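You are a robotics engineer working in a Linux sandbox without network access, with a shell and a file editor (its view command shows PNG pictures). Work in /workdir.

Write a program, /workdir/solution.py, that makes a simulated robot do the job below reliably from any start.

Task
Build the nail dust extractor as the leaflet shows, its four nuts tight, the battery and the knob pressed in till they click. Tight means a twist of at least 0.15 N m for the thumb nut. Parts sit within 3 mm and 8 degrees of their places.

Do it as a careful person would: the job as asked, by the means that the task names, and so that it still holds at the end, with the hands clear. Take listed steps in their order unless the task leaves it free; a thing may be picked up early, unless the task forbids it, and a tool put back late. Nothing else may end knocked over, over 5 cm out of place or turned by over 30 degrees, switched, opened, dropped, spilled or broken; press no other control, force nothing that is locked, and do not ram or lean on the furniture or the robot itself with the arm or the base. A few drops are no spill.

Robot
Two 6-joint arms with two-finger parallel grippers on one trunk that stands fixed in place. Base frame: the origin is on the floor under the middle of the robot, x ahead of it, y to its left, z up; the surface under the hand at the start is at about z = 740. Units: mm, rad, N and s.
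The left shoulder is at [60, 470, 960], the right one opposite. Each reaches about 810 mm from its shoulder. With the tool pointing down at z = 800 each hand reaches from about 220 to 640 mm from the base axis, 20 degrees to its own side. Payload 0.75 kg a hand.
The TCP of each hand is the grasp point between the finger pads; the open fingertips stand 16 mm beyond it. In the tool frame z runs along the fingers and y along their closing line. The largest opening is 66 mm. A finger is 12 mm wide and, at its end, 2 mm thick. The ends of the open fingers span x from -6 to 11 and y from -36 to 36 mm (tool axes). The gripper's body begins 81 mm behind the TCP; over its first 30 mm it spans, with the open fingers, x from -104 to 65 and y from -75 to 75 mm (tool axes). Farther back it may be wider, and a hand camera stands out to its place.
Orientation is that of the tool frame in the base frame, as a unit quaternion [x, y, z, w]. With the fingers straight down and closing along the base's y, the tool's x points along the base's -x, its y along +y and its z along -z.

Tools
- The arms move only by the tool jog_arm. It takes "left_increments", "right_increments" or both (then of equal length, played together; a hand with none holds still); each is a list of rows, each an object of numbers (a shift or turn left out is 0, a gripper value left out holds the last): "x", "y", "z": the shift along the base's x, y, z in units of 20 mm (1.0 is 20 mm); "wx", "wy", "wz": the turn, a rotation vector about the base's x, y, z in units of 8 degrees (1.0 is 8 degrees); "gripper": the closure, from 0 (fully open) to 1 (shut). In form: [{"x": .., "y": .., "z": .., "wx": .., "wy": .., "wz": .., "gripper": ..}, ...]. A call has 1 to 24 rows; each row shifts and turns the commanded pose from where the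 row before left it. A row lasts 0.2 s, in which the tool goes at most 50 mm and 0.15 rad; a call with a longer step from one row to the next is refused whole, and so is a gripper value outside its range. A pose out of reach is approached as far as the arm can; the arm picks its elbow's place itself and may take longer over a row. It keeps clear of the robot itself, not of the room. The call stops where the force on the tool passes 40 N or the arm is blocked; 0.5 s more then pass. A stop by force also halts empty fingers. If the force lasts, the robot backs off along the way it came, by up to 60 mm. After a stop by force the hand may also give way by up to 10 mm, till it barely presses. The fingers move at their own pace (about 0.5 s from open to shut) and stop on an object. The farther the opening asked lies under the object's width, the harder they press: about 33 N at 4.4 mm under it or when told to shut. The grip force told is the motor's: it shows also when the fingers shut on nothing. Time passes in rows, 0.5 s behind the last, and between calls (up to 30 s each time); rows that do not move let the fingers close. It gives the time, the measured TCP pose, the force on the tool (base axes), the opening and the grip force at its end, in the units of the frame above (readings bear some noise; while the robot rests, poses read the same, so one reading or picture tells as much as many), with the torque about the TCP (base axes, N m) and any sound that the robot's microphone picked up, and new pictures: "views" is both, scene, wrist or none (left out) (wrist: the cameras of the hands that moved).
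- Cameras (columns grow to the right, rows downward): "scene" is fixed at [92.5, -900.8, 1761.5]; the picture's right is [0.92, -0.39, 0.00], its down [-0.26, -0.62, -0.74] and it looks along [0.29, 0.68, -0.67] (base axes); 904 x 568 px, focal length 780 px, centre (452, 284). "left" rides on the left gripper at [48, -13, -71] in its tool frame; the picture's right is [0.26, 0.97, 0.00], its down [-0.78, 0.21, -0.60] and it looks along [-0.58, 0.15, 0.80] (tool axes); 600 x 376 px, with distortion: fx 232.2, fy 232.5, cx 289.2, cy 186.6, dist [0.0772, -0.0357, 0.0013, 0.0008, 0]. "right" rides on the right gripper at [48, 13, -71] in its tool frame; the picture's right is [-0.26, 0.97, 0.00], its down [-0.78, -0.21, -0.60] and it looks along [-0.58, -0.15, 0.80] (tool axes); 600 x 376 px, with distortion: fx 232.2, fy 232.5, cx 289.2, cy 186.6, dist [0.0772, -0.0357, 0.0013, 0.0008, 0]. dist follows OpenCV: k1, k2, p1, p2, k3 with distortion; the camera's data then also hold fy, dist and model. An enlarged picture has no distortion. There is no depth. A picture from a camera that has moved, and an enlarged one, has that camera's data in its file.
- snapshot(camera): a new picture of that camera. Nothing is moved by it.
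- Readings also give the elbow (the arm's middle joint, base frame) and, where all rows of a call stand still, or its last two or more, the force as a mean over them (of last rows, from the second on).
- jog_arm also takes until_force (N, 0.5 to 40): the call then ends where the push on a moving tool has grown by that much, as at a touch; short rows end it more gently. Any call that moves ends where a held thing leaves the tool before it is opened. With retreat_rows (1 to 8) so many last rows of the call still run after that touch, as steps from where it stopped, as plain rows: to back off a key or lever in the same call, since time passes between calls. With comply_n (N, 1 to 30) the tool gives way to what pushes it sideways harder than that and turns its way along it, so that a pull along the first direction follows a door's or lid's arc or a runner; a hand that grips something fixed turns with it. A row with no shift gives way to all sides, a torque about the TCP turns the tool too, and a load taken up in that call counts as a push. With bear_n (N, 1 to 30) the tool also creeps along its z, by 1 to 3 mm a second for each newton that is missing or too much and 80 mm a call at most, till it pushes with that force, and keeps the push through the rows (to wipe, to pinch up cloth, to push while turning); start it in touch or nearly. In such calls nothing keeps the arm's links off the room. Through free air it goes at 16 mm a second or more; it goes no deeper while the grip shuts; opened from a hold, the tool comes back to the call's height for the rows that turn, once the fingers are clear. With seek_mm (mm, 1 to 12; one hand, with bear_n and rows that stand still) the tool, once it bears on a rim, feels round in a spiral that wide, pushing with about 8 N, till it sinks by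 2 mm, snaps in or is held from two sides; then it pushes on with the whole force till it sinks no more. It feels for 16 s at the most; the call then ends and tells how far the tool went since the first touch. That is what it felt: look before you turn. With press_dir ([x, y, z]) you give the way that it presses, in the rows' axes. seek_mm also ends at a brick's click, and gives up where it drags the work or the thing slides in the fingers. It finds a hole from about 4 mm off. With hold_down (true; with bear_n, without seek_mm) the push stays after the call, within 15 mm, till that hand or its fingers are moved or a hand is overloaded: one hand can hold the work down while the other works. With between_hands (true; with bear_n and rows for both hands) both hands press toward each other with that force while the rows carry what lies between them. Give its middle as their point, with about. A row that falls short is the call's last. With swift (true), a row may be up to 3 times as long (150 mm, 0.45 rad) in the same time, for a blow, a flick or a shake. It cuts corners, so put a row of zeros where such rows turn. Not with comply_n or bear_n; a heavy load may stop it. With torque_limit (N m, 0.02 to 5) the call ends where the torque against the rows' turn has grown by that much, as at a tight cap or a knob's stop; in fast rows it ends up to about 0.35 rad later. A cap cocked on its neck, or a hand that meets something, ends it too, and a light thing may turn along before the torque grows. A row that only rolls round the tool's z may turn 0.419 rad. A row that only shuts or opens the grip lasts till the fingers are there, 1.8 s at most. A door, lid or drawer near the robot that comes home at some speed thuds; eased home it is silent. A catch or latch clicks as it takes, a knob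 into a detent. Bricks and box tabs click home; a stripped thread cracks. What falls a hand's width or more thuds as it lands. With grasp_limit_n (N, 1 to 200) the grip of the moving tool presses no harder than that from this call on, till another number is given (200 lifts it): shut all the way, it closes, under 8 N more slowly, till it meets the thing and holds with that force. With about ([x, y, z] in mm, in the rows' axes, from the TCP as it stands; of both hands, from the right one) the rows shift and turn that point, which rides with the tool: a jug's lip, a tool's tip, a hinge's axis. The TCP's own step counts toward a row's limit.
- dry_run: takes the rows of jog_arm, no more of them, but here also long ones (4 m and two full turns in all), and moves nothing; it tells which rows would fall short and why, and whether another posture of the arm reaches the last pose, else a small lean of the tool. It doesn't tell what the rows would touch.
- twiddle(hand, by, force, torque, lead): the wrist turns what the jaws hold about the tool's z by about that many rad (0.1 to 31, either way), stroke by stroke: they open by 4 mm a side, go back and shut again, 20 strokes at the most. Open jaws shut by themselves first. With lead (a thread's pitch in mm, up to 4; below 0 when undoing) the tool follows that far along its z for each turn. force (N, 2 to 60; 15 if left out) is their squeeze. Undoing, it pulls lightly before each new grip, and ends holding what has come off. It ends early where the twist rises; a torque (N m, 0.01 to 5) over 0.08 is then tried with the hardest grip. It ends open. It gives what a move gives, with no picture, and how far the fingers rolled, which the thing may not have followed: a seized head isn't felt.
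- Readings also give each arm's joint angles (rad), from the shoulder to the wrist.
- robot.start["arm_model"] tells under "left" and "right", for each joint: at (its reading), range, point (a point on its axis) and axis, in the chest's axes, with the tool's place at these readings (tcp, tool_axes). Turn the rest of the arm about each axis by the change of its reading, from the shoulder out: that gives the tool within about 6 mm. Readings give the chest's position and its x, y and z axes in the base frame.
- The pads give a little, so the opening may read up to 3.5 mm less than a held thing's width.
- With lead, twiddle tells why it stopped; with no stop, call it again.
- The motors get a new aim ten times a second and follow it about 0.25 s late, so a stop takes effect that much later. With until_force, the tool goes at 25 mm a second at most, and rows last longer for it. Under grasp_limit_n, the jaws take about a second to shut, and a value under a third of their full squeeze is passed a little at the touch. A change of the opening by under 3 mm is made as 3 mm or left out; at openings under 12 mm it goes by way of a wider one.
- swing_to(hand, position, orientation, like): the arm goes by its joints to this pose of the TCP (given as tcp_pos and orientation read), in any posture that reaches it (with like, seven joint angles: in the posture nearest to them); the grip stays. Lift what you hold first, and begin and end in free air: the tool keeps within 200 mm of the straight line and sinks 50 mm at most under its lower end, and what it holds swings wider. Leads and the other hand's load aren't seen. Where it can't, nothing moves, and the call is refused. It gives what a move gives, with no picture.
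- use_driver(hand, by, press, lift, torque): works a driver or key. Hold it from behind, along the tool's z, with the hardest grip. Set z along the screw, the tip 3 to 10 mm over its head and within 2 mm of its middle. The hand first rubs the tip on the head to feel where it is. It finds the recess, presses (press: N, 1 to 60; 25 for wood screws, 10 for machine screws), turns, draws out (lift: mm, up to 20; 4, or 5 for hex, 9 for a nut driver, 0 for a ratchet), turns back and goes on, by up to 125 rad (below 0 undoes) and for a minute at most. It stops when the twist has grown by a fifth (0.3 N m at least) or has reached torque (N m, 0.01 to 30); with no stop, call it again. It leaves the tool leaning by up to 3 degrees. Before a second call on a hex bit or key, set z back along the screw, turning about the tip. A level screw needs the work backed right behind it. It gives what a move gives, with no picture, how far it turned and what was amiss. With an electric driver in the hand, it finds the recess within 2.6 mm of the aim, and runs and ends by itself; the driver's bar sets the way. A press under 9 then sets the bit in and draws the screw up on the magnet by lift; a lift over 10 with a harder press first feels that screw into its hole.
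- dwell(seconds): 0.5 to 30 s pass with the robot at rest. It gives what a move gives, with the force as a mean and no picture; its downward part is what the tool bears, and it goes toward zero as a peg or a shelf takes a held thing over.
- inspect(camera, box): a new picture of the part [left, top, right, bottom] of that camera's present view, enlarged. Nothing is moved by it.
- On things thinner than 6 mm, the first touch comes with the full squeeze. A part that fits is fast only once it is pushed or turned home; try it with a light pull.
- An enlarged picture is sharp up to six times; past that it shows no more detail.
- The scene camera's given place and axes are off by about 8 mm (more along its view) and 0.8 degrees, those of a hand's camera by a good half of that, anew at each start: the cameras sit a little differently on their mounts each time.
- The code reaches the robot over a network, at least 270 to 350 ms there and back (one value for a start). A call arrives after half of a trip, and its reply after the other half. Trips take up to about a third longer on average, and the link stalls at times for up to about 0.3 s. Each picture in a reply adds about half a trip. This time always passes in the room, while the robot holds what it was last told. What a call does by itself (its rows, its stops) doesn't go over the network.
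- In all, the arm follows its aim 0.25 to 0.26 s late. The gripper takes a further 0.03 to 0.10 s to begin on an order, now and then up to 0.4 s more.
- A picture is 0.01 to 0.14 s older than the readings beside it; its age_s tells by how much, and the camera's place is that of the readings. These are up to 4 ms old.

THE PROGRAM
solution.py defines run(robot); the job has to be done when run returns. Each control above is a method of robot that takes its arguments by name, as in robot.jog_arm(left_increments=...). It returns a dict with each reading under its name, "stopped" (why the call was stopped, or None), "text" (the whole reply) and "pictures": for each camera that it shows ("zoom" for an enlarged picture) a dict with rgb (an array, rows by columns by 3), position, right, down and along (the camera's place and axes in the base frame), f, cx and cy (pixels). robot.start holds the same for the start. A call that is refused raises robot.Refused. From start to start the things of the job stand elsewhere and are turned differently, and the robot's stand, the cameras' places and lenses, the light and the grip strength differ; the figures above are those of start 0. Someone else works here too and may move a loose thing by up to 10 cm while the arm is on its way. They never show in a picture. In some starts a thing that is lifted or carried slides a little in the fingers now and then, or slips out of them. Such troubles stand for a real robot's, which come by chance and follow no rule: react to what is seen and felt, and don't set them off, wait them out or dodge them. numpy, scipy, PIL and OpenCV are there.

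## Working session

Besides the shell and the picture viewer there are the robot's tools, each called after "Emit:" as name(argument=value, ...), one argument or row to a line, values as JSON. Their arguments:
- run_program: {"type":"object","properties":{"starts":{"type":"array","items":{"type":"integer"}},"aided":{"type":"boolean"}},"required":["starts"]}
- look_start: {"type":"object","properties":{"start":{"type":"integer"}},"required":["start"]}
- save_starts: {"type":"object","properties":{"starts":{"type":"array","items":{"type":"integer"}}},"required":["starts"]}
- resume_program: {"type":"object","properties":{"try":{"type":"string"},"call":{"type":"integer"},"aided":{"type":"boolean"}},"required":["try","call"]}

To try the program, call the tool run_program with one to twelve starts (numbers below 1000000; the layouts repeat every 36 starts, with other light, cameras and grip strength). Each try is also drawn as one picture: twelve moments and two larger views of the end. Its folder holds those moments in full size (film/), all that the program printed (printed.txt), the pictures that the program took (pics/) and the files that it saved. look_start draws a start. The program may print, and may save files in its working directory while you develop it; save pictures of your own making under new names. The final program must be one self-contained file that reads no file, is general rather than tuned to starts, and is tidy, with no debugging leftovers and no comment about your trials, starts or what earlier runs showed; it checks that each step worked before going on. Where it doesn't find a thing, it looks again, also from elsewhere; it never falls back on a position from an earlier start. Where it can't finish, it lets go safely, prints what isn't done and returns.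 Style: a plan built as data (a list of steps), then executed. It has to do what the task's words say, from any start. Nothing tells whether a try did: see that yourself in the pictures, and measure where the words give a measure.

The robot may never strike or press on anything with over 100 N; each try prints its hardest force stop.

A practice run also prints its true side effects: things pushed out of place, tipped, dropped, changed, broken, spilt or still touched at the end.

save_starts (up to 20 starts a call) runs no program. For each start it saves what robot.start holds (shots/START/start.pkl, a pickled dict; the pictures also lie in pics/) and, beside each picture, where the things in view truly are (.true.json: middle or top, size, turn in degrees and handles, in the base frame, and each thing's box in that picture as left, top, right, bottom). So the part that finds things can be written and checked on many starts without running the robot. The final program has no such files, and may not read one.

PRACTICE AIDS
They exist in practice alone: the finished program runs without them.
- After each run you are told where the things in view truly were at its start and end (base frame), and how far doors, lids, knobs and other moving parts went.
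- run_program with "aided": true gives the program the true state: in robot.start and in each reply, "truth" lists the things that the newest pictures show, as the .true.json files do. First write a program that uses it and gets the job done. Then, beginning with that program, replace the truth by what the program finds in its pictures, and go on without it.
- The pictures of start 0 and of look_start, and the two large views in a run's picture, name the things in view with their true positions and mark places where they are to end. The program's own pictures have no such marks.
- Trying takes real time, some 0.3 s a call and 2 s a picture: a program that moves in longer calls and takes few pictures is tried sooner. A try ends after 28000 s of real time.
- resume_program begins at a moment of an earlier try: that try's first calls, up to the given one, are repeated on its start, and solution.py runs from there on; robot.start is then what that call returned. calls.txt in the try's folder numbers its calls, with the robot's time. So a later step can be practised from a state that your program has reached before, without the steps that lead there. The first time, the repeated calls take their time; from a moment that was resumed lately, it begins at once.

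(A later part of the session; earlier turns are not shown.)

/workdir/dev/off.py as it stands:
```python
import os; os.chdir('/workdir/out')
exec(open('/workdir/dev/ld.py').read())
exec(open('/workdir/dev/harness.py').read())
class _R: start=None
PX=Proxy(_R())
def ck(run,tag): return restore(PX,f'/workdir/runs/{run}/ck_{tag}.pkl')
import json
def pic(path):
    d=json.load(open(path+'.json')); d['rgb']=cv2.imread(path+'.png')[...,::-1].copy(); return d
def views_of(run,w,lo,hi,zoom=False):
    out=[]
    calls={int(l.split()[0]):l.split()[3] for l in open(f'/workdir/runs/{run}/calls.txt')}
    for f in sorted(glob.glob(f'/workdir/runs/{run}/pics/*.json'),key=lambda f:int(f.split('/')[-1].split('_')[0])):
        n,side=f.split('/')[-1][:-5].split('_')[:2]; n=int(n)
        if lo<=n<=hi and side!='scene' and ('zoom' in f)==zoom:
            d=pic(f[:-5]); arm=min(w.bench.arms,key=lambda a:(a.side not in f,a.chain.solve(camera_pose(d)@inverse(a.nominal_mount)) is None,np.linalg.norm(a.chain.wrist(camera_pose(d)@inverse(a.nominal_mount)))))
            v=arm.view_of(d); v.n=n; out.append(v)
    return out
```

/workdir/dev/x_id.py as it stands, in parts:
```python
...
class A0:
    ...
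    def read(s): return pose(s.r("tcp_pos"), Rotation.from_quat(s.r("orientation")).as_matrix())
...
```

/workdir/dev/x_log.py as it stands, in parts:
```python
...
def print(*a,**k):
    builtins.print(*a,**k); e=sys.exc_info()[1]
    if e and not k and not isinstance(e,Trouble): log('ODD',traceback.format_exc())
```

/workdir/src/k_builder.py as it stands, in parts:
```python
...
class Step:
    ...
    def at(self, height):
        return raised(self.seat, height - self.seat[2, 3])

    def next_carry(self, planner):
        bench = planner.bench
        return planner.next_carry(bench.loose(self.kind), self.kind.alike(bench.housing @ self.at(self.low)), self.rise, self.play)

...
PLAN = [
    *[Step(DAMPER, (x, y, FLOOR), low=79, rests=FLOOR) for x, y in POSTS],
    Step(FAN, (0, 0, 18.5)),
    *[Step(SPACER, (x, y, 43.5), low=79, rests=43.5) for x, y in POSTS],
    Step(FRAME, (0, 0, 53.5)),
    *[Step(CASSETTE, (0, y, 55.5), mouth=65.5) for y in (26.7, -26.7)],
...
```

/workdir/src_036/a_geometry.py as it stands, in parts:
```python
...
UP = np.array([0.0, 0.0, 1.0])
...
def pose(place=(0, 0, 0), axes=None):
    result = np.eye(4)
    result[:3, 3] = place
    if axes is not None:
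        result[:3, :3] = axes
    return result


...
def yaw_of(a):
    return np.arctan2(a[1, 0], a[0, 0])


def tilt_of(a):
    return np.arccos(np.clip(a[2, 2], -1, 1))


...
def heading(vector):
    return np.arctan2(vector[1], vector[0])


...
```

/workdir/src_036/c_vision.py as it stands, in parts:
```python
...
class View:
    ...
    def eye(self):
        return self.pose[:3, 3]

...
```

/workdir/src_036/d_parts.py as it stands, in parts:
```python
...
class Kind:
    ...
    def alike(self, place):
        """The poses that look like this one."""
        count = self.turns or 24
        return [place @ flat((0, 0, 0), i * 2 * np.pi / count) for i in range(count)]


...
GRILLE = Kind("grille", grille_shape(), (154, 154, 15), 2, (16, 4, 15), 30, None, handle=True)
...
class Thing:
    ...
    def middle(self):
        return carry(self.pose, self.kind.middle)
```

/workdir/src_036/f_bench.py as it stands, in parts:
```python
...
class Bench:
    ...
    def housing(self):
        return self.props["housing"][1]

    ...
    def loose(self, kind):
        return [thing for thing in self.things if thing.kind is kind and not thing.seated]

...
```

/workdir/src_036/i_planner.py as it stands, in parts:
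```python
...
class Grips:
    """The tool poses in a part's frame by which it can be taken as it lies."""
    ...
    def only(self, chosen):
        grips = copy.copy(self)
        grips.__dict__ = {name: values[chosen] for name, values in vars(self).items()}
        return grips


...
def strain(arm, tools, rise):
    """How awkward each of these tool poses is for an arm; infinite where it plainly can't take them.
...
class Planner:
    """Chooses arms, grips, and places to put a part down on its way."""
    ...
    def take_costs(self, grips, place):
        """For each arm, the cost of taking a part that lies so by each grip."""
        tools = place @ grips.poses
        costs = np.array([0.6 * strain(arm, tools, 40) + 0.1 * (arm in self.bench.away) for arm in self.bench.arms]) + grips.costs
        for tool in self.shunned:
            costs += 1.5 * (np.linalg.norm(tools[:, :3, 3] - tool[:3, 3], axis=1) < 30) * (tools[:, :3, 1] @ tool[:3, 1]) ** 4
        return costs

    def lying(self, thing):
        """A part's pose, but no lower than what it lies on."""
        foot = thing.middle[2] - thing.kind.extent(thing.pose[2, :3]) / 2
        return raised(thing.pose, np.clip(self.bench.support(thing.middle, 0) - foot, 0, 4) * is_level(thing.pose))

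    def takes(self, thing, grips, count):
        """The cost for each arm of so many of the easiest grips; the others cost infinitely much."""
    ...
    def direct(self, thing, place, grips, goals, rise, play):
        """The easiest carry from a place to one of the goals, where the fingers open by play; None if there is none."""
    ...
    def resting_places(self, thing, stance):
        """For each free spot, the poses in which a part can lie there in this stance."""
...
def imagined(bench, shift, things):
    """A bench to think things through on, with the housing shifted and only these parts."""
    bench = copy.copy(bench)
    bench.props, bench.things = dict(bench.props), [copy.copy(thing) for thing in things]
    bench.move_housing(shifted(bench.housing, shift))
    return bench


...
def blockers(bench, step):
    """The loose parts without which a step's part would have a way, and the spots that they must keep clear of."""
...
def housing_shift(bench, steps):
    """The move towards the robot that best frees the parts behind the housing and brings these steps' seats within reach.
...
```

View /workdir/runs/037_start129/film.png

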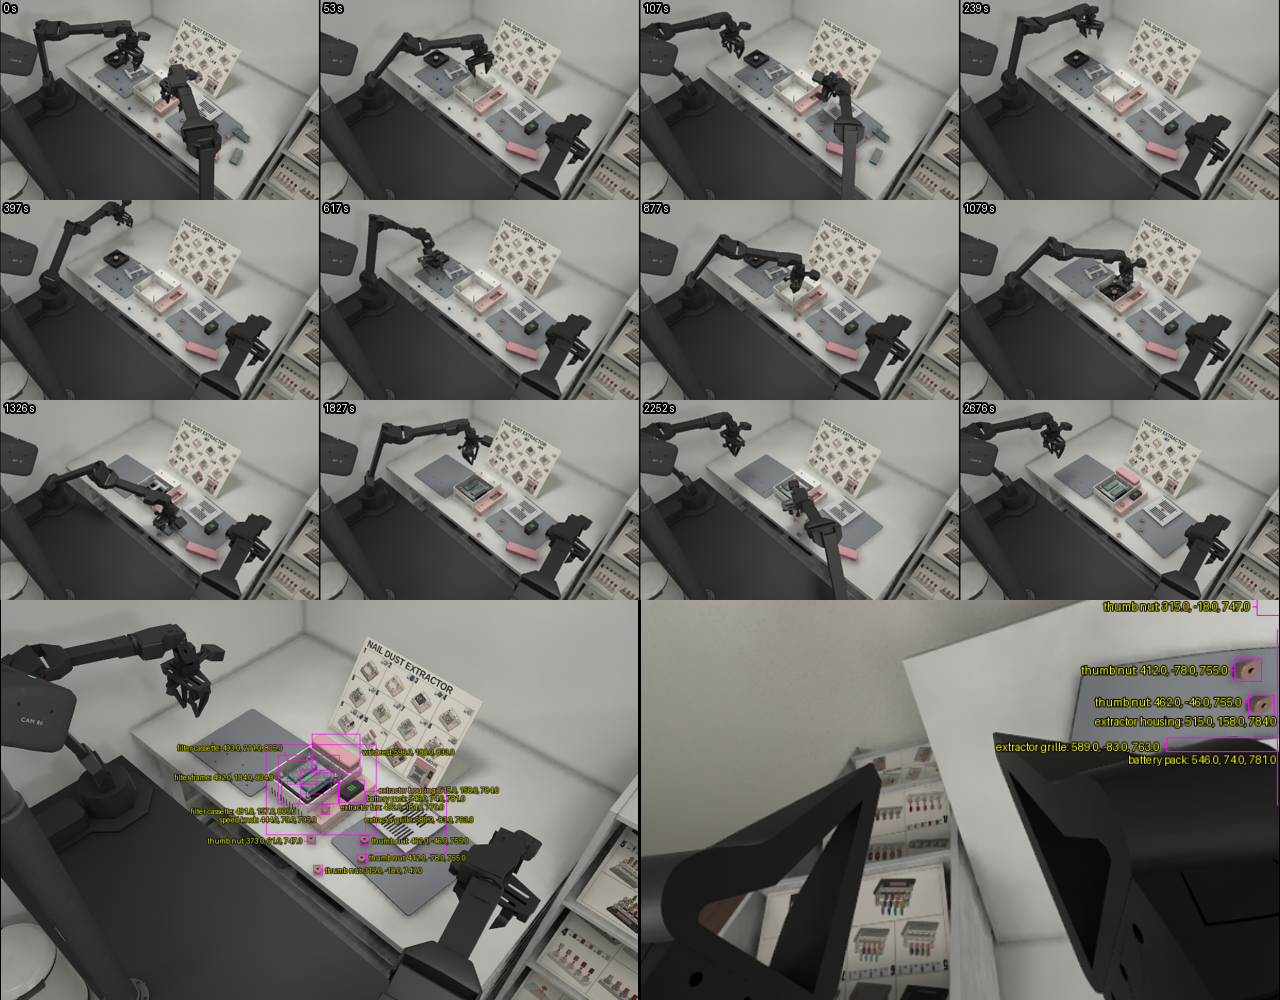

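```bash
cd /workdir && cat > dev/t4.py <<'E'
exec(open('/workdir/dev/off.py').read())
import time
def lean_of(T): return np.degrees(np.arccos(-T[2,2].clip(-1,1)))
def show(tag,how,t): print('  ',tag,how and (how.arm.side,round(how.cost,1),'lean %.0f->%.0f'%(lean_of(how.thing.pose@how.grip),lean_of(how.goal@how.grip)),how.stop is None or (how.stop[:3,3].round(),round(tilt_of(how.stop),2))),'%.1fs'%(time.time()-t))
w=ck('037_start129','12'); b=w.bench; step=PLAN[12]
print([(t.kind.name,t.middle.round()) for t in b.things if not t.seated])
print({k:(v[1][:3,3].round(),round(np.degrees(yaw_of(v[1])))) for k,v in b.props.items()})
print([ (a.side,a.offsets.round(3)) for a in b.arms])
g=b.loose(GRILLE)[0]
P=Planner(b)
gr=Grips(GRILLE,g.pose)
tc=P.take_costs(gr,P.lying(g)); print('take min',tc.min(1), np.isfinite(tc).sum(1))
tk=P.takes(g,gr,240); print('takes',tk.min(1),np.isfinite(tk).sum(1))
b2=imagined(b,0*UP,[t for t in b.things if t.seated or t is g]); P2=Planner(b2); g2=b2.loose(GRILLE)[0]
tk=P2.takes(g2,gr,240); print('takes free',tk.min(1),np.isfinite(tk).sum(1))
goals=GRILLE.alike(b.housing@step.at(step.low))
puts=np.array(goals)[:,None]@gr.poses
for arm in b.arms:
    s=strain(arm,puts,step.rise); print(arm.side,'put',s.min(),np.isfinite(s).sum())
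t=time.time(); show('free',step.next_carry(P2),t)
t=time.time(); show('now',step.next_carry(P),t)
t=time.time(); print(blockers(b,step),time.time()-t)
t=time.time(); print(housing_shift(b,PLAN[12:]),time.time()-t)
w0=ck('037_start129','00'); t=time.time(); print('at start',housing_shift(w0.bench,PLAN),time.time()-t)
E
python dev/t4.py
```

```text
[('wrist rest', array([ 386., -234.,  762.])), ('battery', array([ 521., -188.,  769.])), ('grille', array([592., -80., 764.])), ('knob', array([ 545., -274.,  756.])), ('nut', array([466., -43., 755.])), ('nut', array([416., -76., 755.])), ('nut', array([376.,  63., 748.])), ('nut', array([318., -16., 747.]))]
{'robot': (array([0., 0., 0.]), 0), 'housing': (array([494., 186., 740.]), -2), 'walls': (array([518., 160., 740.]), 0), 'leaflet': (array([732., 135., 740.]), -5), 'left mat': (array([500., 437., 740.]), 0), 'right mat': (array([ 531., -135.,  740.]), -7)}
[('left', array([ 0., -0., -0., -0.,  0.,  0.])), ('right', array([ 0.,  0., -0., -0., -0.,  0.]))]
take min [inf 0.7] [ 0 76]
takes [inf 0.7] [ 0 47]
takes free [inf 0.7] [ 0 63]
left put 3.756865005991039e-05 754
right put inf 0
   free None 0.7s
   now None 0.7s
([], []) 0.7417211532592773
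(array([0., 0., 0.]), []) 29.34376358985901
at start (array([0., 0., 0.]), []) 57.11860132217407
```

```bash
cd /workdir && grep -n -A12 'MATS\b' src/d_parts.py | head -70; cat > dev/t5.py <<'E'
exec(open('/workdir/dev/t4.py').read().split("print([(t.kind")[0])
g=b.loose(GRILLE)[0]
b2=imagined(b,0*UP,[t for t in b.things if t.seated or t is g]); P2=Planner(b2); g2=b2.loose(GRILLE)[0]
goals=GRILLE.alike(b.housing@step.at(step.low))
for places in P2.resting_places(g2,np.eye(4)):
    gr=Grips(GRILLE,np.eye(4))
    print(places[0,:3,3].round(),len(places),[round(min(strain(a,p@gr.poses,40).min() for p in places),1) for a in b.arms], round(np.linalg.norm(places[0,:2,3]-[60,470])))
E
python dev/t5.py
```

```text
215:MATS = ["left mat", "right mat"]
216-
217-
218-class Thing:
219-    """A part that has been found."""
220-
221-    def __init__(self, kind, place):
222-        self.kind, self.pose = kind, place
223-        self.seated, self.fast, self.turned = False, False, 0.0
224-
225-    @property
226-    def middle(self):
227-        return carry(self.pose, self.kind.middle)
[ 418. -190.  748.] 4 [np.float64(7.7), np.float64(0.0)] 751
[ 443. -190.  748.] 8 [np.float64(inf), np.float64(0.0)] 763
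[ 468. -190.  748.] 8 [np.float64(inf), np.float64(0.0)] 776
[ 418. -165.  748.] 4 [np.float64(3.1), np.float64(0.0)] 729
[ 418. -140.  748.] 4 [np.float64(2.1), np.float64(0.0)] 708
[ 418. -115.  748.] 4 [np.float64(1.4), np.float64(0.0)] 686
[418. -90. 748.] 4 [np.float64(1.0), np.float64(0.0)] 665
[543. -90. 756.] 24 [np.float64(4.4), np.float64(0.4)] 740
[568. -90. 756.] 24 [np.float64(8.2), np.float64(0.6)] 756
[593. -90. 756.] 24 [np.float64(inf), np.float64(0.9)] 773
[618. -90. 756.] 20 [np.float64(inf), np.float64(1.2)] 791
[643. -90. 756.] 4 [np.float64(inf), np.float64(1.6)] 809
[543. -65. 756.] 24 [np.float64(2.4), np.float64(0.6)] 721
[568. -65. 756.] 24 [np.float64(4.2), np.float64(0.8)] 738
[593. -65. 756.] 20 [np.float64(8.0), np.float64(1.1)] 755
[618. -65. 756.] 20 [np.float64(inf), np.float64(1.6)] 773
[543. 360. 748.] 4 [np.float64(0.0), np.float64(inf)] 495
[568. 360. 748.] 4 [np.float64(0.0), np.float64(inf)] 520
[593. 360. 748.] 8 [np.float64(0.0), np.float64(inf)] 544
[618. 360. 748.] 8 [np.float64(0.1), np.float64(inf)] 569
[543. 385. 748.] 20 [np.float64(0.0), np.float64(inf)] 490
[568. 385. 748.] 24 [np.float64(0.0), np.float64(inf)] 515
[593. 385. 748.] 24 [np.float64(0.0), np.float64(inf)] 540
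[618. 385. 748.] 24 [np.float64(0.0), np.float64(inf)] 564
[543. 410. 748.] 20 [np.float64(0.0), np.float64(inf)] 487
[568. 410. 748.] 24 [np.float64(0.0), np.float64(inf)] 512
[593. 410. 748.] 24 [np.float64(0.0), np.float64(inf)] 536
[618. 410. 748.] 24 [np.float64(0.0), np.float64(inf)] 561
[543. 435. 748.] 20 [np.float64(0.0), np.float64(inf)] 484
[568. 435. 748.] 24 [np.float64(0.0), np.float64(inf)] 509
[593. 435. 748.] 24 [np.float64(0.0), np.float64(inf)] 534
[618. 435. 748.] 24 [np.float64(0.0), np.float64(inf)] 559
[543. 460. 748.] 24 [np.float64(0.0), np.float64(inf)] 483
[568. 460. 748.] 24 [np.float64(0.0), np.float64(inf)] 508
[593. 460. 748.] 24 [np.float64(0.0), np.float64(inf)] 533
[618. 460. 748.] 24 [np.float64(0.0), np.float64(inf)] 558
[518. 485. 748.] 4 [np.float64(0.0), np.float64(inf)] 458
[543. 485. 748.] 20 [np.float64(0.0), np.float64(inf)] 483
[568. 485. 748.] 24 [np.float64(0.0), np.float64(inf)] 508
[593. 485. 748.] 24 [np.float64(0.0), np.float64(inf)] 533
[618. 485. 748.] 24 [np.float64(0.0), np.float64(inf)] 558
[518. 510. 748.] 4 [np.float64(0.0), np.float64(inf)] 460
[543. 510. 748.] 16 [np.float64(0.0), np.float64(inf)] 485
[568. 510. 748.] 24 [np.float64(0.0), np.float64(inf)] 509
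[593. 510. 748.] 24 [np.float64(0.0), np.float64(inf)] 534
[618. 510. 748.] 24 [np.float64(0.0), np.float64(inf)] 559
```

```bash
cd /workdir && cat > dev/t5.py <<'E'
exec(open('/workdir/dev/t4.py').read().split("print([(t.kind")[0])
g=b.loose(GRILLE)[0]
b2=imagined(b,0*UP,[t for t in b.things if t.seated or t is g]); P=Planner(b2); thing=b2.loose(GRILLE)[0]
goals=GRILLE.alike(b.housing@step.at(step.low)); rise,play=step.rise,step.play
start=P.lying(thing)
grips = Grips(thing.kind, start, skew=True)
takes = P.takes(thing, grips, 240)
grips, takes = grips.only(np.isfinite(takes).any(0)), takes[:, np.isfinite(takes).any(0)]
print('grips',[(round(lean_of(start@p)),round(np.degrees(heading((start@p)[:3,2]))),round(c,1)) for p,c in zip(grips.poses,takes[1])])
stops = sorted(P.stops(thing, grips, takes, goals, rise, play), key=lambda stop: stop[0])
print(len(stops))
for bound,place,release in stops[:14]:
    first = P.direct(thing, start, grips, [release], 40, 6)
    second = P.direct(thing, place, Grips(thing.kind, place), goals, rise, play)
    print(round(bound,1),place[:3,3].round(),round(np.degrees(yaw_of(place))),first and first.cost,second and second.cost)
E
python dev/t5.py; sed -n 120,216p src/d_parts.py
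```

```text
grips [(30, -7, np.float64(1.2)), (35, -7, np.float64(1.1)), (40, -7, np.float64(1.3)), (45, -7, np.float64(1.8)), (50, -7, np.float64(3.0)), (25, 8, np.float64(0.8)), (30, 8, np.float64(0.8)), (35, 8, np.float64(1.0)), (40, 8, np.float64(1.2)), (45, 8, np.float64(1.9)), (50, 8, np.float64(3.2)), (20, 23, np.float64(1.1)), (25, 23, np.float64(0.7)), (30, 23, np.float64(0.8)), (35, 23, np.float64(1.2)), (40, 23, np.float64(2.3)), (20, 38, np.float64(0.9)), (25, 38, np.float64(0.7)), (30, 38, np.float64(0.8)), (35, 38, np.float64(1.4)), (40, 38, np.float64(3.1)), (20, 53, np.float64(1.3)), (25, 53, np.float64(0.7)), (30, 53, np.float64(0.8)), (35, 53, np.float64(1.1)), (40, 53, np.float64(1.9)), (45, 53, np.float64(3.3)), (50, 53, np.float64(4.9)), (25, 68, np.float64(0.9)), (30, 68, np.float64(0.9)), (35, 68, np.float64(1.0)), (40, 68, np.float64(1.2)), (45, 68, np.float64(1.8)), (50, 68, np.float64(3.0)), (35, 83, np.float64(1.2)), (40, 83, np.float64(1.3)), (45, 83, np.float64(1.8)), (50, 83, np.float64(3.0)), (40, -7, np.float64(1.4)), (35, -7, np.float64(1.2)), (30, -7, np.float64(1.2)), (40, 8, np.float64(1.4)), (35, 8, np.float64(1.2)), (30, 8, np.float64(1.0)), (25, 8, np.float64(1.0)), (20, 8, np.float64(1.5)), (40, 23, np.float64(2.7)), (35, 23, np.float64(1.5)), (30, 23, np.float64(1.0)), (25, 23, np.float64(0.9)), (20, 23, np.float64(0.9)), (40, 53, np.float64(2.3)), (35, 53, np.float64(1.4)), (30, 53, np.float64(1.0)), (25, 53, np.float64(0.9)), (20, 53, np.float64(1.0)), (40, 68, np.float64(1.4)), (35, 68, np.float64(1.2)), (30, 68, np.float64(1.0)), (25, 68, np.float64(1.0)), (40, 83, np.float64(1.4)), (35, 83, np.float64(1.3)), (30, 83, np.float64(1.4))]
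92
inf [ 418. -190.  748.] 0 2.6131364504095442 None
inf [ 418. -190.  748.] 90 1.6811201446685582 None
inf [ 443. -190.  748.] 15 1.8921596236583023 None
inf [ 443. -190.  748.] 75 1.721627201496034 None
inf [ 468. -190.  748.] 45 1.6402419905416081 None
inf [ 468. -190.  748.] 60 1.6672305094057516 None
inf [ 418. -165.  748.] 0 2.6019087568254946 None
inf [ 418. -165.  748.] 90 1.6900291913149106 None
inf [ 418. -140.  748.] 0 2.538316121825655 3.1852273838275744
inf [ 418. -140.  748.] 90 1.6986686631804955 3.1918071178443492
inf [ 418. -115.  748.] 0 2.3644846527263206 2.151516315038112
inf [ 418. -115.  748.] 90 1.7070034962617768 2.1376250696532177
inf [418. -90. 748.] 0 1.9717537376911607 1.5065157224975059
inf [418. -90. 748.] 90 1.7150099290700394 1.6159036579888806


def grille_shape():
    """Its slots run along x."""
    s = Shape(3)
    s.rectangle((-77.2, 77.2), (-77.2, 77.2), 1.3, corner=6)
    for y in range(-40, 41, 10):
        for xs in ((11.5, 60.6), (-60.6, -11.5)):
            s.rectangle(xs, (y - 2.3, y + 2.3), 1.3, -LIGHT, 1.3)
    for x, y in POSTS:
        s.circle(x, y, 1.3, 2.5, -LIGHT)
    s.drum(0, 0, 8, (1.5, 14.4), RED)
    s.solids.append(box((-77, 77), (-77, 77), (0, 1.3)))
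    return s


def battery_shape():
    s = Shape(2)
    s.block(33.9, 16.8, (0, 42), 2.5, 2.5, -LIGHT)
    for x in (-7, 0, 7):
        s.rectangle((x - 2.5, x + 2.5), (-9.5, 9.5), 42, GREEN, 1)
    return s


def rest_shape():
    s = Shape(3)
    s.block(76.3, 23.2, (0, 12), 0.5, 8, RED, levels=(-1,))
    s.block(76.1, 23.1, (12, 30), 7.5, 7.5, RED, levels=(1,))
    for x in (50, -50):
        s.circle(x, 0, 0, 4.6, -LIGHT)
    return s


class Kind:
    """A sort of part.

    turns: in how many headings it fits (0: in any).
    hold: the width of what the fingers hold, and from which height to which they may hold it.
    squeeze: the force to hold it with. handle: it is held by something round.
    colour: the name of the colour that gives it away. topples: how many of its ways to lie are looked for.
    """

    def __init__(self, name, shape, size, turns, hold, squeeze, colour, handle=False, topples=0):
        self.name, self.shape, self.size, self.turns = name, shape, np.array(size, float), turns
        self.width, self.lowest, self.highest = hold
        self.squeeze, self.colour, self.handle = squeeze, colour, handle or not turns
        self.middle = size[2] / 2 * UP
        self.radius = np.hypot(*size[:2]) / 2 if turns else size[0] / 2
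        self.corners = np.vstack([solid.corners for solid in shape.solids])
        self.skin = Solid(self.corners).skin(max(6.0, self.radius / 5))
        falls = [(0, 0, 0), (0, np.pi / 2, 0), (0, np.pi, 0), (np.pi / 2, 0, 0)][:topples + 1]
        self.stances = [self.standing(spin(fall)) for fall in falls]
        self.leanings = [] if turns else [self.standing(spin([0, tilt, 0])) for tilt in (0.45, 0.95)]
        self.reversible = topples == 1

    def extent(self, direction):
        """Its size along a direction of its own frame."""
        if self.turns:
            return np.abs(direction) @ self.size
        return self.size[0] * np.hypot(*direction[:2]) + self.size[2] * abs(direction[2])

    def standing(self, turn):
        """Its pose when it lies turned so, with its middle over the origin."""
        return pose(self.extent(turn[2]) / 2 * UP - turn @ self.middle, turn)

    def alike(self, place):
        """The poses that look like this one."""
        count = self.turns or 24
        return [place @ flat((0, 0, 0), i * 2 * np.pi / count) for i in range(count)]


DAMPER = Kind("damper", ring_shape(7.49, BLUE), (15, 15, 10), 0, (15, 2.7, 10), 14, "blue", topples=1)
SPACER = Kind("spacer", ring_shape(6.03, YELLOW), (12, 12, 10), 0, (12, 2.7, 10), 15, "cream", topples=1)
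FAN = Kind("fan", fan_shape(), (120, 120, 25), 4, (40, 17, 25.6), 30, "black", handle=True)
FRAME = Kind("frame", frame_shape(), (120, 120, 23), 2, (17, 3.5, 11.5), 30, None)
CASSETTE = Kind("cassette", cassette_shape(), (81.3, 35.4, 20), 2, (35.4, 11.5, 20), 15, "teal", topples=3)
GRILLE = Kind("grille", grille_shape(), (154, 154, 15), 2, (16, 4, 15), 30, None, handle=True)
NUT = Kind("nut", nut_shape(), (22, 22, 14), 0, (22, 4.5, 14), 15, "copper", topples=2)
KNOB = Kind("knob", knob_shape(), (22, 22, 16), 0, (22, 5, 14.6), 20, "copper", topples=2)
BATTERY = Kind("battery", battery_shape(), (68, 34, 42), 2, (34, 33.5, 39.5), 30, "black", topples=3)
REST = Kind("wrist rest", rest_shape(), (152, 46, 30), 2, (46, 5, 24), 20, "pink", topples=3)
HOUSING = housing_shape()
KIT = {REST: 1, CASSETTE: 2, FAN: 1, BATTERY: 1, GRILLE: 1, FRAME: 1, NUT: 4, KNOB: 1, DAMPER: 4, SPACER: 4}
PATCH_AREAS = {"blue": (60, 500), "cream": (50, 350), "copper": (70, 1000), "teal": (300, 5000),
               "pink": (1500, 15000), "black": (1200, 25000)}

ROBOT_DECK = Shape(solids=[box((-300, 188), (-700, 700), (0, 838))])

# What surrounds the housing, from its middle: a wall and a shelf, where the leaflet may be, and where to look for props.
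WALLS = Shape(solids=[box((-400, 600), (600, 700), (0, 800)), box((100, 600), (-900, -615), (0, 800))])
LEAFLET_ZONE = Shape(solids=[wedge(155, 480, 300)])
PINS = list(itertools.product((-66, -112), (-105.6, -35.2, 35.2, 105.6)))
PROPS = {"left mat": (mat_shape(135.5, PINS, ()), (-15, 300, 0), (72, 42)),
         "right mat": (mat_shape(143, (), (21.5, 96.5)), (-5, -295, 0), (72, 42)),
         "leaflet": (leaflet_shape(), (225, 0, 0), (60, 90))}
MATS = ["left mat", "right mat"]
```

```bash
cd /workdir && grep -v '  fit\|TEXT\|  dip\|  turn' runs/037_start119/log.txt | sed -n '/^STEP 18/,/^CK 19/p' | cut -c1-200; grep -v '  fit\|TEXT\|  dip\|  turn' runs/037_start119/log.txt | sed -n '/^STEP 12/,/^CK 13/p' | cut -c1-200
```

```text
STEP 18 the battery at 60, -108 call 1787 real 3211 cpu 176
 TAKE battery [ 496.  -291.   747.4] tilt 0 right lean 25->25 cost 2.6  True call 1787
   down 1796 [ 0.6  0.5  0.4 -0.1  0.1 -0.2] push -1.3
   gap 33.4 32.6
   load q0.79 tilt 0.7
   load q0.79 tilt 0.2
   housing q0.73 189 [-0.8  0.  -0.1  0.1 -0.1  0.9]
   down 1814 [0.1 0.4 2.8 0.3 0.2 0.2] push -2.1
   wiggle 2 z 832.6 err [-0.6 -1.1 -4.4  0.2  0.6 -0. ] push 6.6
   wiggle 3.5 z 832.6 err [-1.1 -1.4 -7.   0.1  1.  -0. ] push 8.6
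   wiggle 5 z 832.6 err [ -1.5  -1.8 -12.   -0.    1.1  -0.1] push 7.7
   load q0.78 tilt 10.5
   insert False over 4.0 err [-4.9 -0.4 -9.6  0.   1.7  0.2] push 7.2 call 1826
 TROUBLE there is no free way for the right hand call 1827
 RECOVER call 1827
   down 1835 [-0.1  0.5 -0.9 -0.2  0.1  0.1] push -2.4
 TROUBLE the battery  call 1844
   MOVE_HOUSING q0.80 [-2.9 -1.2 -0.   0.  -0.   0.7]
   NOT SIGHTED q0.20 131 [-0.2 -0.6 -0.4  0.3 -0.  -0.3] call 1848
   NOT SIGHTED q0.31 113 [-1.4 -2.2 -6.6  1.  -0.4  0. ] call 1850
 EX 1854 [ 492.6 -291.6  753.3] ['battery'] ('battery', array([ 493.2, -292.1,  748. ]), 'tilt 0')
 TAKE battery [ 493.2 -292.1  748. ] tilt 0 right lean 25->25 cost 3.9  True call 1854
   down 1863 [-0.1 -0.3 -0.7  0.   0.  -0.1] push -0.5
   STOP 1865 jog_arm stopped in row 7 (right hand): the held thing left the tool; the commanded pose is now the measured one
 TROUBLE stopped in row 7 (right hand): the held thing left the tool; the commanded pose is now the measured one call 1865
 RECOVER call 1865
 TROUBLE the battery has left the hand call 1865
   anchor 1868 right [ -4.1  -2.1 -13.8]
   anchored False [-1.4 -1.8 -8.4]
   anchor 1871 right [2.3 1.5 4.3]
   anchored False [2.2 1.6 4.5]
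   NOT SIGHTED q0.21 131 [-0.7 -0.7 -1.   0.2 -0.3 -0.3] call 1873
   NOT SIGHTED q0.33 113 [-1.5 -2.1 -6.6  0.8 -0.3  0.1] call 1875
 EX 1879 [ 495.8 -291.2  754.1] ['battery'] ('battery', array([ 498.5, -290.5,  747.6]), 'tilt 0')
 TAKE battery [ 498.5 -290.5  747.6] tilt 0 right lean 25->25 cost 5.4  True call 1879
   down 1889 [-0.2 -0.2  3.1  0.2  0.2  0. ] push -0.8
   gap 33.4 32.7
   load q0.79 tilt 0.8
   load q0.76 tilt 0.5
   housing q0.73 191 [ 1.2  0.9 -0.4  0.1 -0.   0.3]
   down 1908 [ 0.4 -0.4  2.2  0.4  0.3 -0.2] push -3.9
   wiggle 2 z 832.0 err [-0.6 -0.6 -7.5  0.5  0.9 -0.4] push 9.4
   wiggle 3.5 z 832.0 err [-1.1 -1.  -7.6  0.4  1.3 -0.4] push 7.0
   load q0.69 tilt 6.7
   insert False over 4.9 err [ -5.1   0.1 -10.6   0.2   1.6  -0.5] push 8.9 call 1918
 TROUBLE there is no free way for the right hand call 1919
 RECOVER call 1919
   down 1927 [ 0.8  0.5  1.2 -0.2  0.  -0.1] push -2.4
 TROUBLE the battery  call 1936
   NOT SIGHTED q0.19 131 [-0.3 -0.3 -0.5  0.2 -0.  -0.1] call 1940
   NOT SIGHTED q0.32 112 [-1.2 -2.1 -7.   0.9 -0.2  0.2] call 1942
 REVIEW [ 508.2 -290.8  796. ] call 1942
   sighted q0.89 120 [ 0.2 -0.8 -0.2 -0.   0.2  0.1] call 1944
 EX 1948 [ 495.9 -290.8  754.9] ['battery'] ('battery', array([ 495.6, -290.8,  748.1]), 'tilt 0')
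 TAKE battery [ 495.6 -290.8  748.1] tilt 0 right lean 0->0 cost 5.1 skew [ 428.4 -299.8  748. ] call 1948
   down 1959 [ 0.   0.5  0.6 -0.2 -0.2 -0. ] push -0.6
   gap 34.8 31.7
   down 1968 [ 0.7  0.4 -0.2 -0.  -0.   0. ] push -1.3
 TROUBLE the battery  call 1977
 EX 1981 [ 429.  -299.7  754.3] ['battery'] ('battery', array([ 429.5, -299.1,  748. ]), 'tilt 0')
 TAKE battery [ 429.5 -299.1  748. ] tilt 0 right lean 25->25 cost 2.4  True call 1981
   down 1991 [ 0.3 -0.2  3.1 -0.1  0.   0.3] push -1.1
   gap 33.4 32.9
   load q0.79 tilt 0.9
   load q0.79 tilt 0.2
   housing q0.73 188 [ 1.4  1.  -0.2  0.1 -0.   0.3]
   down 2005 [ 0.1 -0.3 -0.  -0.2  0.5 -0.2] push -1.6
   wiggle 2 z 830.4 err [-2.4 -2.5 -7.4 -0.5  1.2 -0.3] push 6.7
   wiggle 3.5 z 830.4 err [-3.3 -2.1 -7.5 -0.3  1.7 -0.3] push 6.5
   wiggle 5 z 829.2 err [-3.7 -0.2 -8.8  0.2  1.7 -0.4] push 6.2
   load q0.78 tilt 10.8
   insert False over 3.8 err [-4.7 -0.2 -8.7 -0.1  1.7 -0.3] push 7.2 call 2016
 TROUBLE there is no free way for the right hand call 2017
 RECOVER call 2017
   down 2025 [ 0.5  0.7  0.7 -0.1  0.1  0.1] push -1.8
 TROUBLE the battery  call 2034
   NOT SIGHTED q0.20 131 [-0.4 -0.4 -0.7  0.1 -0.2 -0.2] call 2038
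   NOT SIGHTED q0.32 112 [-1.3 -2.2 -6.8  0.9 -0.2  0.1] call 2040
 REVIEW [ 438.2 -294.8  796.4] call 2040
   sighted q0.89 120 [ 0.2 -0.5 -0.1 -0.1  0.2  0.1] call 2042
 EX 2046 [ 427.9 -299.7  753.6] ['battery'] ('battery', array([ 428.5, -300.5,  747.7]), 'tilt 0')
 TAKE battery [ 428.5 -300.5  747.7] tilt 0 right lean 25->25 cost 3.9  True call 2046
   down 2055 [-0.1 -0.2 -0.1 -0.5  0.5  0.1] push 0.2
   gap 33.4 33.0
   load q0.79 tilt 0.4
   load q0.79 tilt 0.3
   housing q0.73 189 [ 1.3  0.7 -0.4  0.1 -0.   0.3]
 TROUBLE the right hand doesn't get where it is sent call 2074
 RECOVER call 2074
   anchor 2077 right [1.3 1.2 0.3]
   anchored False [1.6 1.4 0.3]
   down 2083 [-1.3 -0.7 -0.3 -0.4  0.4  0.2] push -2.2
 TROUBLE the battery  call 2092
   NOT SIGHTED q0.20 131 [-0.6 -0.5 -0.7  0.2 -0.2 -0. ] call 2096
   NOT SIGHTED q0.32 113 [-1.2 -2.3 -6.5  1.  -0.2  0.1] call 2098
 REVIEW [ 437.2 -296.3  796.1] call 2098
   sighted q0.89 120 [ 0.  -0.5 -0.3 -0.1  0.1  0.1] call 2100
 EX 2104 [ 428.2 -300.6  753.6] ['battery'] ('battery', array([ 428.6, -301. ,  747.7]), 'tilt 0')
 TAKE battery [ 428.6 -301.   747.7] tilt 0 right lean 25->25 cost 5.4  True call 2104
   down 2113 [-0.8 -0.5 -0.2 -0.3  0.4 -0. ] push -0.3
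   gap 33.4 33.0
   load q0.79 tilt 0.4
   load q0.79 tilt 0.3
   housing q0.74 191 [ 1.5  0.9 -0.3  0.1 -0.   0.3]
   down 2128 [ 0.3  0.4  0.5  0.1  0.2 -0. ] push -3.8
   wiggle 2 z 833.4 err [ -4.9  -3.9 -12.5  -0.8   1.5  -0.2] push 8.3
   wiggle 3.5 z 833.2 err [ -5.4  -3.4 -17.4  -0.7   1.9  -0.3] push 8.1
   wiggle 5 z 833.1 err [ -6.9  -3.5 -17.3  -1.    2.1   0.2] push 7.2
   insert False over 6.6 err [ -8.4  -0.7 -15.5  -0.5   2.   -0.2] push 6.4 call 2139
   load q0.75 tilt 0.8
   housing q0.74 195 [ 1.5  0.8  0.   0.1 -0.   0.3]
 TROUBLE the right hand doesn't get where it is sent call 2155
 RECOVER call 2155
   anchor 2158 right [ 0.1  0.3 -0.2]
   anchored False [ 0.4  0.7 -0.5]
   down 2164 [ 0.5  0.6 -1.  -0.  -0.2  0.1] push -1.8
 TROUBLE the battery  call 2173
   NOT SIGHTED q0.20 131 [-0.3 -0.6 -0.2  0.2 -0.2 -0.1] call 2177
   anchor 2178 right [1.5 1.3 4.9]
   anchored False [1.4 1.5 5.2]
   NOT SIGHTED q0.31 113 [-1.4 -2.1 -6.7  0.9 -0.3  0.1] call 2180
 REVIEW [ 437.3 -296.7  796.1] call 2180
   sighted q0.88 120 [-0.  -0.6 -0.3 -0.1  0.1  0.1] call 2182
 EX 2186 [ 425.8 -302.3  754.2] ['battery'] ('battery', array([ 426.8, -302.5,  747.5]), 'tilt 0')
 TAKE battery [ 426.8 -302.5  747.5] tilt 0 right lean 0->0 cost 6.3 skew [ 403.4 -249.8  748. ] call 2186
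   down 2197 [-0.3  0.1  0.2  0.1  0.3  0.2] push -0.4
   gap 33.4 32.9
   down 2206 [ 0.6  0.4 -0.3 -0.1  0.2 -0.2] push -0.5
 TROUBLE the battery  call 2214
 EX 2218 [ 402.4 -249.8  754.5] ['battery'] ('battery', array([ 401.1, -261.3,  748. ]), 'tilt 0')
 TAKE battery [ 401.1 -261.3  748. ] tilt 0 right lean 25->25 cost 2.4  True call 2218
   down 2227 [ 0.1  0.8  0.9 -0.2 -0.   0. ] push -0.9
   gap 33.4 33.0
   load q0.82 tilt 0.7
   load q0.79 tilt 0.4
   housing q0.74 209 [ 1.5  0.6 -0.4  0.1 -0.   0.3]
   down 2242 [-0.   0.5  0.5  0.1  0.3  0.1] push -2.3
   wiggle 2 z 831.9 err [ 0.1 -1.  -6.4  0.   0.6  0.2] push 9.2
   wiggle 3.5 z 831.6 err [ 0.6 -0.5 -6.1  0.2  0.6  0.1] push 7.7
   load q0.73 tilt 1.3
   insert True over -1.8 err [ 2.  -0.2  1.9  0.3  0.3 -0. ] push -0.9 call 2250
   sighted q0.79 150 [ 1.   1.  -1.  -0.5  0.2  0.2] call 2254
 POKE right lean 25
   down 2266 [-0.3  0.1  3.  -0.2 -0.1 -0.1] push -0.5
   bear 6 err [-0.1  0.3 -0.9 -0.4 -0.   0.2] z 828.9 F [4.7 3.7 9.4]
   bear 6.0 err [ 0.1  0.3 -0.4 -0.5  0.   0.3] z 828.4 F [4.  2.5 9.2]
   bear 8.5 err [ 0.9  0.4  1.9 -0.5 -0.3  0.1] z 826.1 F [ 2.1  0.7 10.1]
   bear 8.5 err [ 0.8  0.4  0.2 -0.5 -0.3  0.1] z 825.9 F [-5.  -4.4 10.9]
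   bear 11.0 err [ 0.9  0.5  0.9 -0.4 -0.2  0.2] z 825.0 F [ 7.1  5.9 12.8]
   bear 11.0 err [ 0.9  0.5  0.4 -0.4 -0.2  0.2] z 824.6 F [ 6.   5.4 12.4]
   bear 13.5 err [ 1.1  1.3  3.4 -0.3 -0.3  0.3] z 821.2 F [10.6  9.5 13.6]
   bear 13.5 err [ 0.6  1.2  1.1 -0.5 -0.2  0.2] z 820.1 F [ 8.4  7.6 16.1]
   bear 0 err [ 0.7  1.  -0.5 -0.4 -0.2  0.4] z 820.6 F [-12.5 -11.3   2.6]
   MOVE_HOUSING q0.65 [ 3.5  2.  -1.3  0.1  0.  -0.3]
CK 19 call 2287 t 4461.4
STEP 12 the grille at 0, 0 call 834 real 1183 cpu 138
 TAKE grille [ 598.6 -158.2  756.8] tilt 0 right lean 30->30 cost 2.6  True call 836
   down 847 [-0.4 -0.1 -1.6 -0.1  0.4 -0.1] push -0.1
   gap 15.0 33.2
   load q0.69 tilt 0.9
   load q0.80 tilt 1.3
   housing q0.00 0 [ 0. -0.  0.  0.  0.  0.]
   down 863 [ 1.3  0.5  4.7 -0.1 -0.2  0.1] push -5.2
   insert False over 9.8 err [ 1.3  0.5  4.7 -0.1 -0.2  0.1] push -5.2 call 863
   load q0.77 tilt 0.5
   housing q0.00 0 [ 0. -0.  0.  0.  0.  0.]
 TROUBLE the right hand doesn't get where it is sent call 876
 RECOVER call 876
   anchor 879 right [1.6 2.4 1.6]
   anchored False [2.1 2.7 4.2]
   down 885 [ 0.6  0.6 -1.9 -0.2 -0.1  0. ] push -1.7
 TROUBLE the grille  call 898
   anchor 899 right [-0.9 -2.3 -6.4]
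   anchored False [-0.3 -1.5 -6.1]
   MOVE_HOUSING q0.82 [ 0.8  1.5 -0.2 -0.   0.  -0.5]
   NOT SIGHTED q0.27 766 [ 1.4 -1.1  2.8  0.2  1.7  0.2] call 903
 EX 909 [ 601.5 -156.3  761.9] ['grille'] ('grille', array([ 601.5, -156.5,  756.5]), 'tilt 0')
 TAKE grille [ 601.5 -156.5  756.5] tilt 0 right lean 35->35 cost 4.1  True call 909
   down 924 [-0.3  0.6 -1.   0.7  0.1 -0.1] push -1.2
   gap 14.8 33.1
   load q0.65 tilt 0.6
   load q0.76 tilt 1.3
   housing q0.46 8 [ 0. -0.  0.  0.  0.  0.]
   down 938 [ 0.6 -0.1 -0.9 -0.6  0.  -0.2] push -5.7
   wiggle 2 z 851.8 err [ -4.   -5.  -22.6  -2.2   1.1  -0.2] push 4.5
   wiggle 3.5 z 851.3 err [ -4.9  -5.2 -22.1  -2.3   1.3   0.1] push 1.6
   wiggle 5 z 850.6 err [ -6.2  -5.3 -21.4  -2.5   1.5   0.2] push 1.7
   insert False over 12.7 err [ -4.2  -4.2 -20.7  -2.    1.1   0.2] push 0.6 call 950
   anchor 952 right [0.8 3.1 5.6]
   anchored False [1.4 4.2 9.1]
   load q0.75 tilt 2.3
   housing q0.52 11 [ 0. -0.  0.  0.  0.  0.]
   down 965 [ 0.8 -0.2  3.6 -0.2 -0.1 -0.1] push -2.4
   load q0.88 tilt 0.5
   insert True over 1.2 err [  0.1  -2.2 -12.5  -1.1   0.2   0. ] push 10.7 call 974
   sighted q0.91 614 [0.2 0.4 0.7 0.9 0.2 0.2] call 978
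CK 13 call 978 t 1881.2
```

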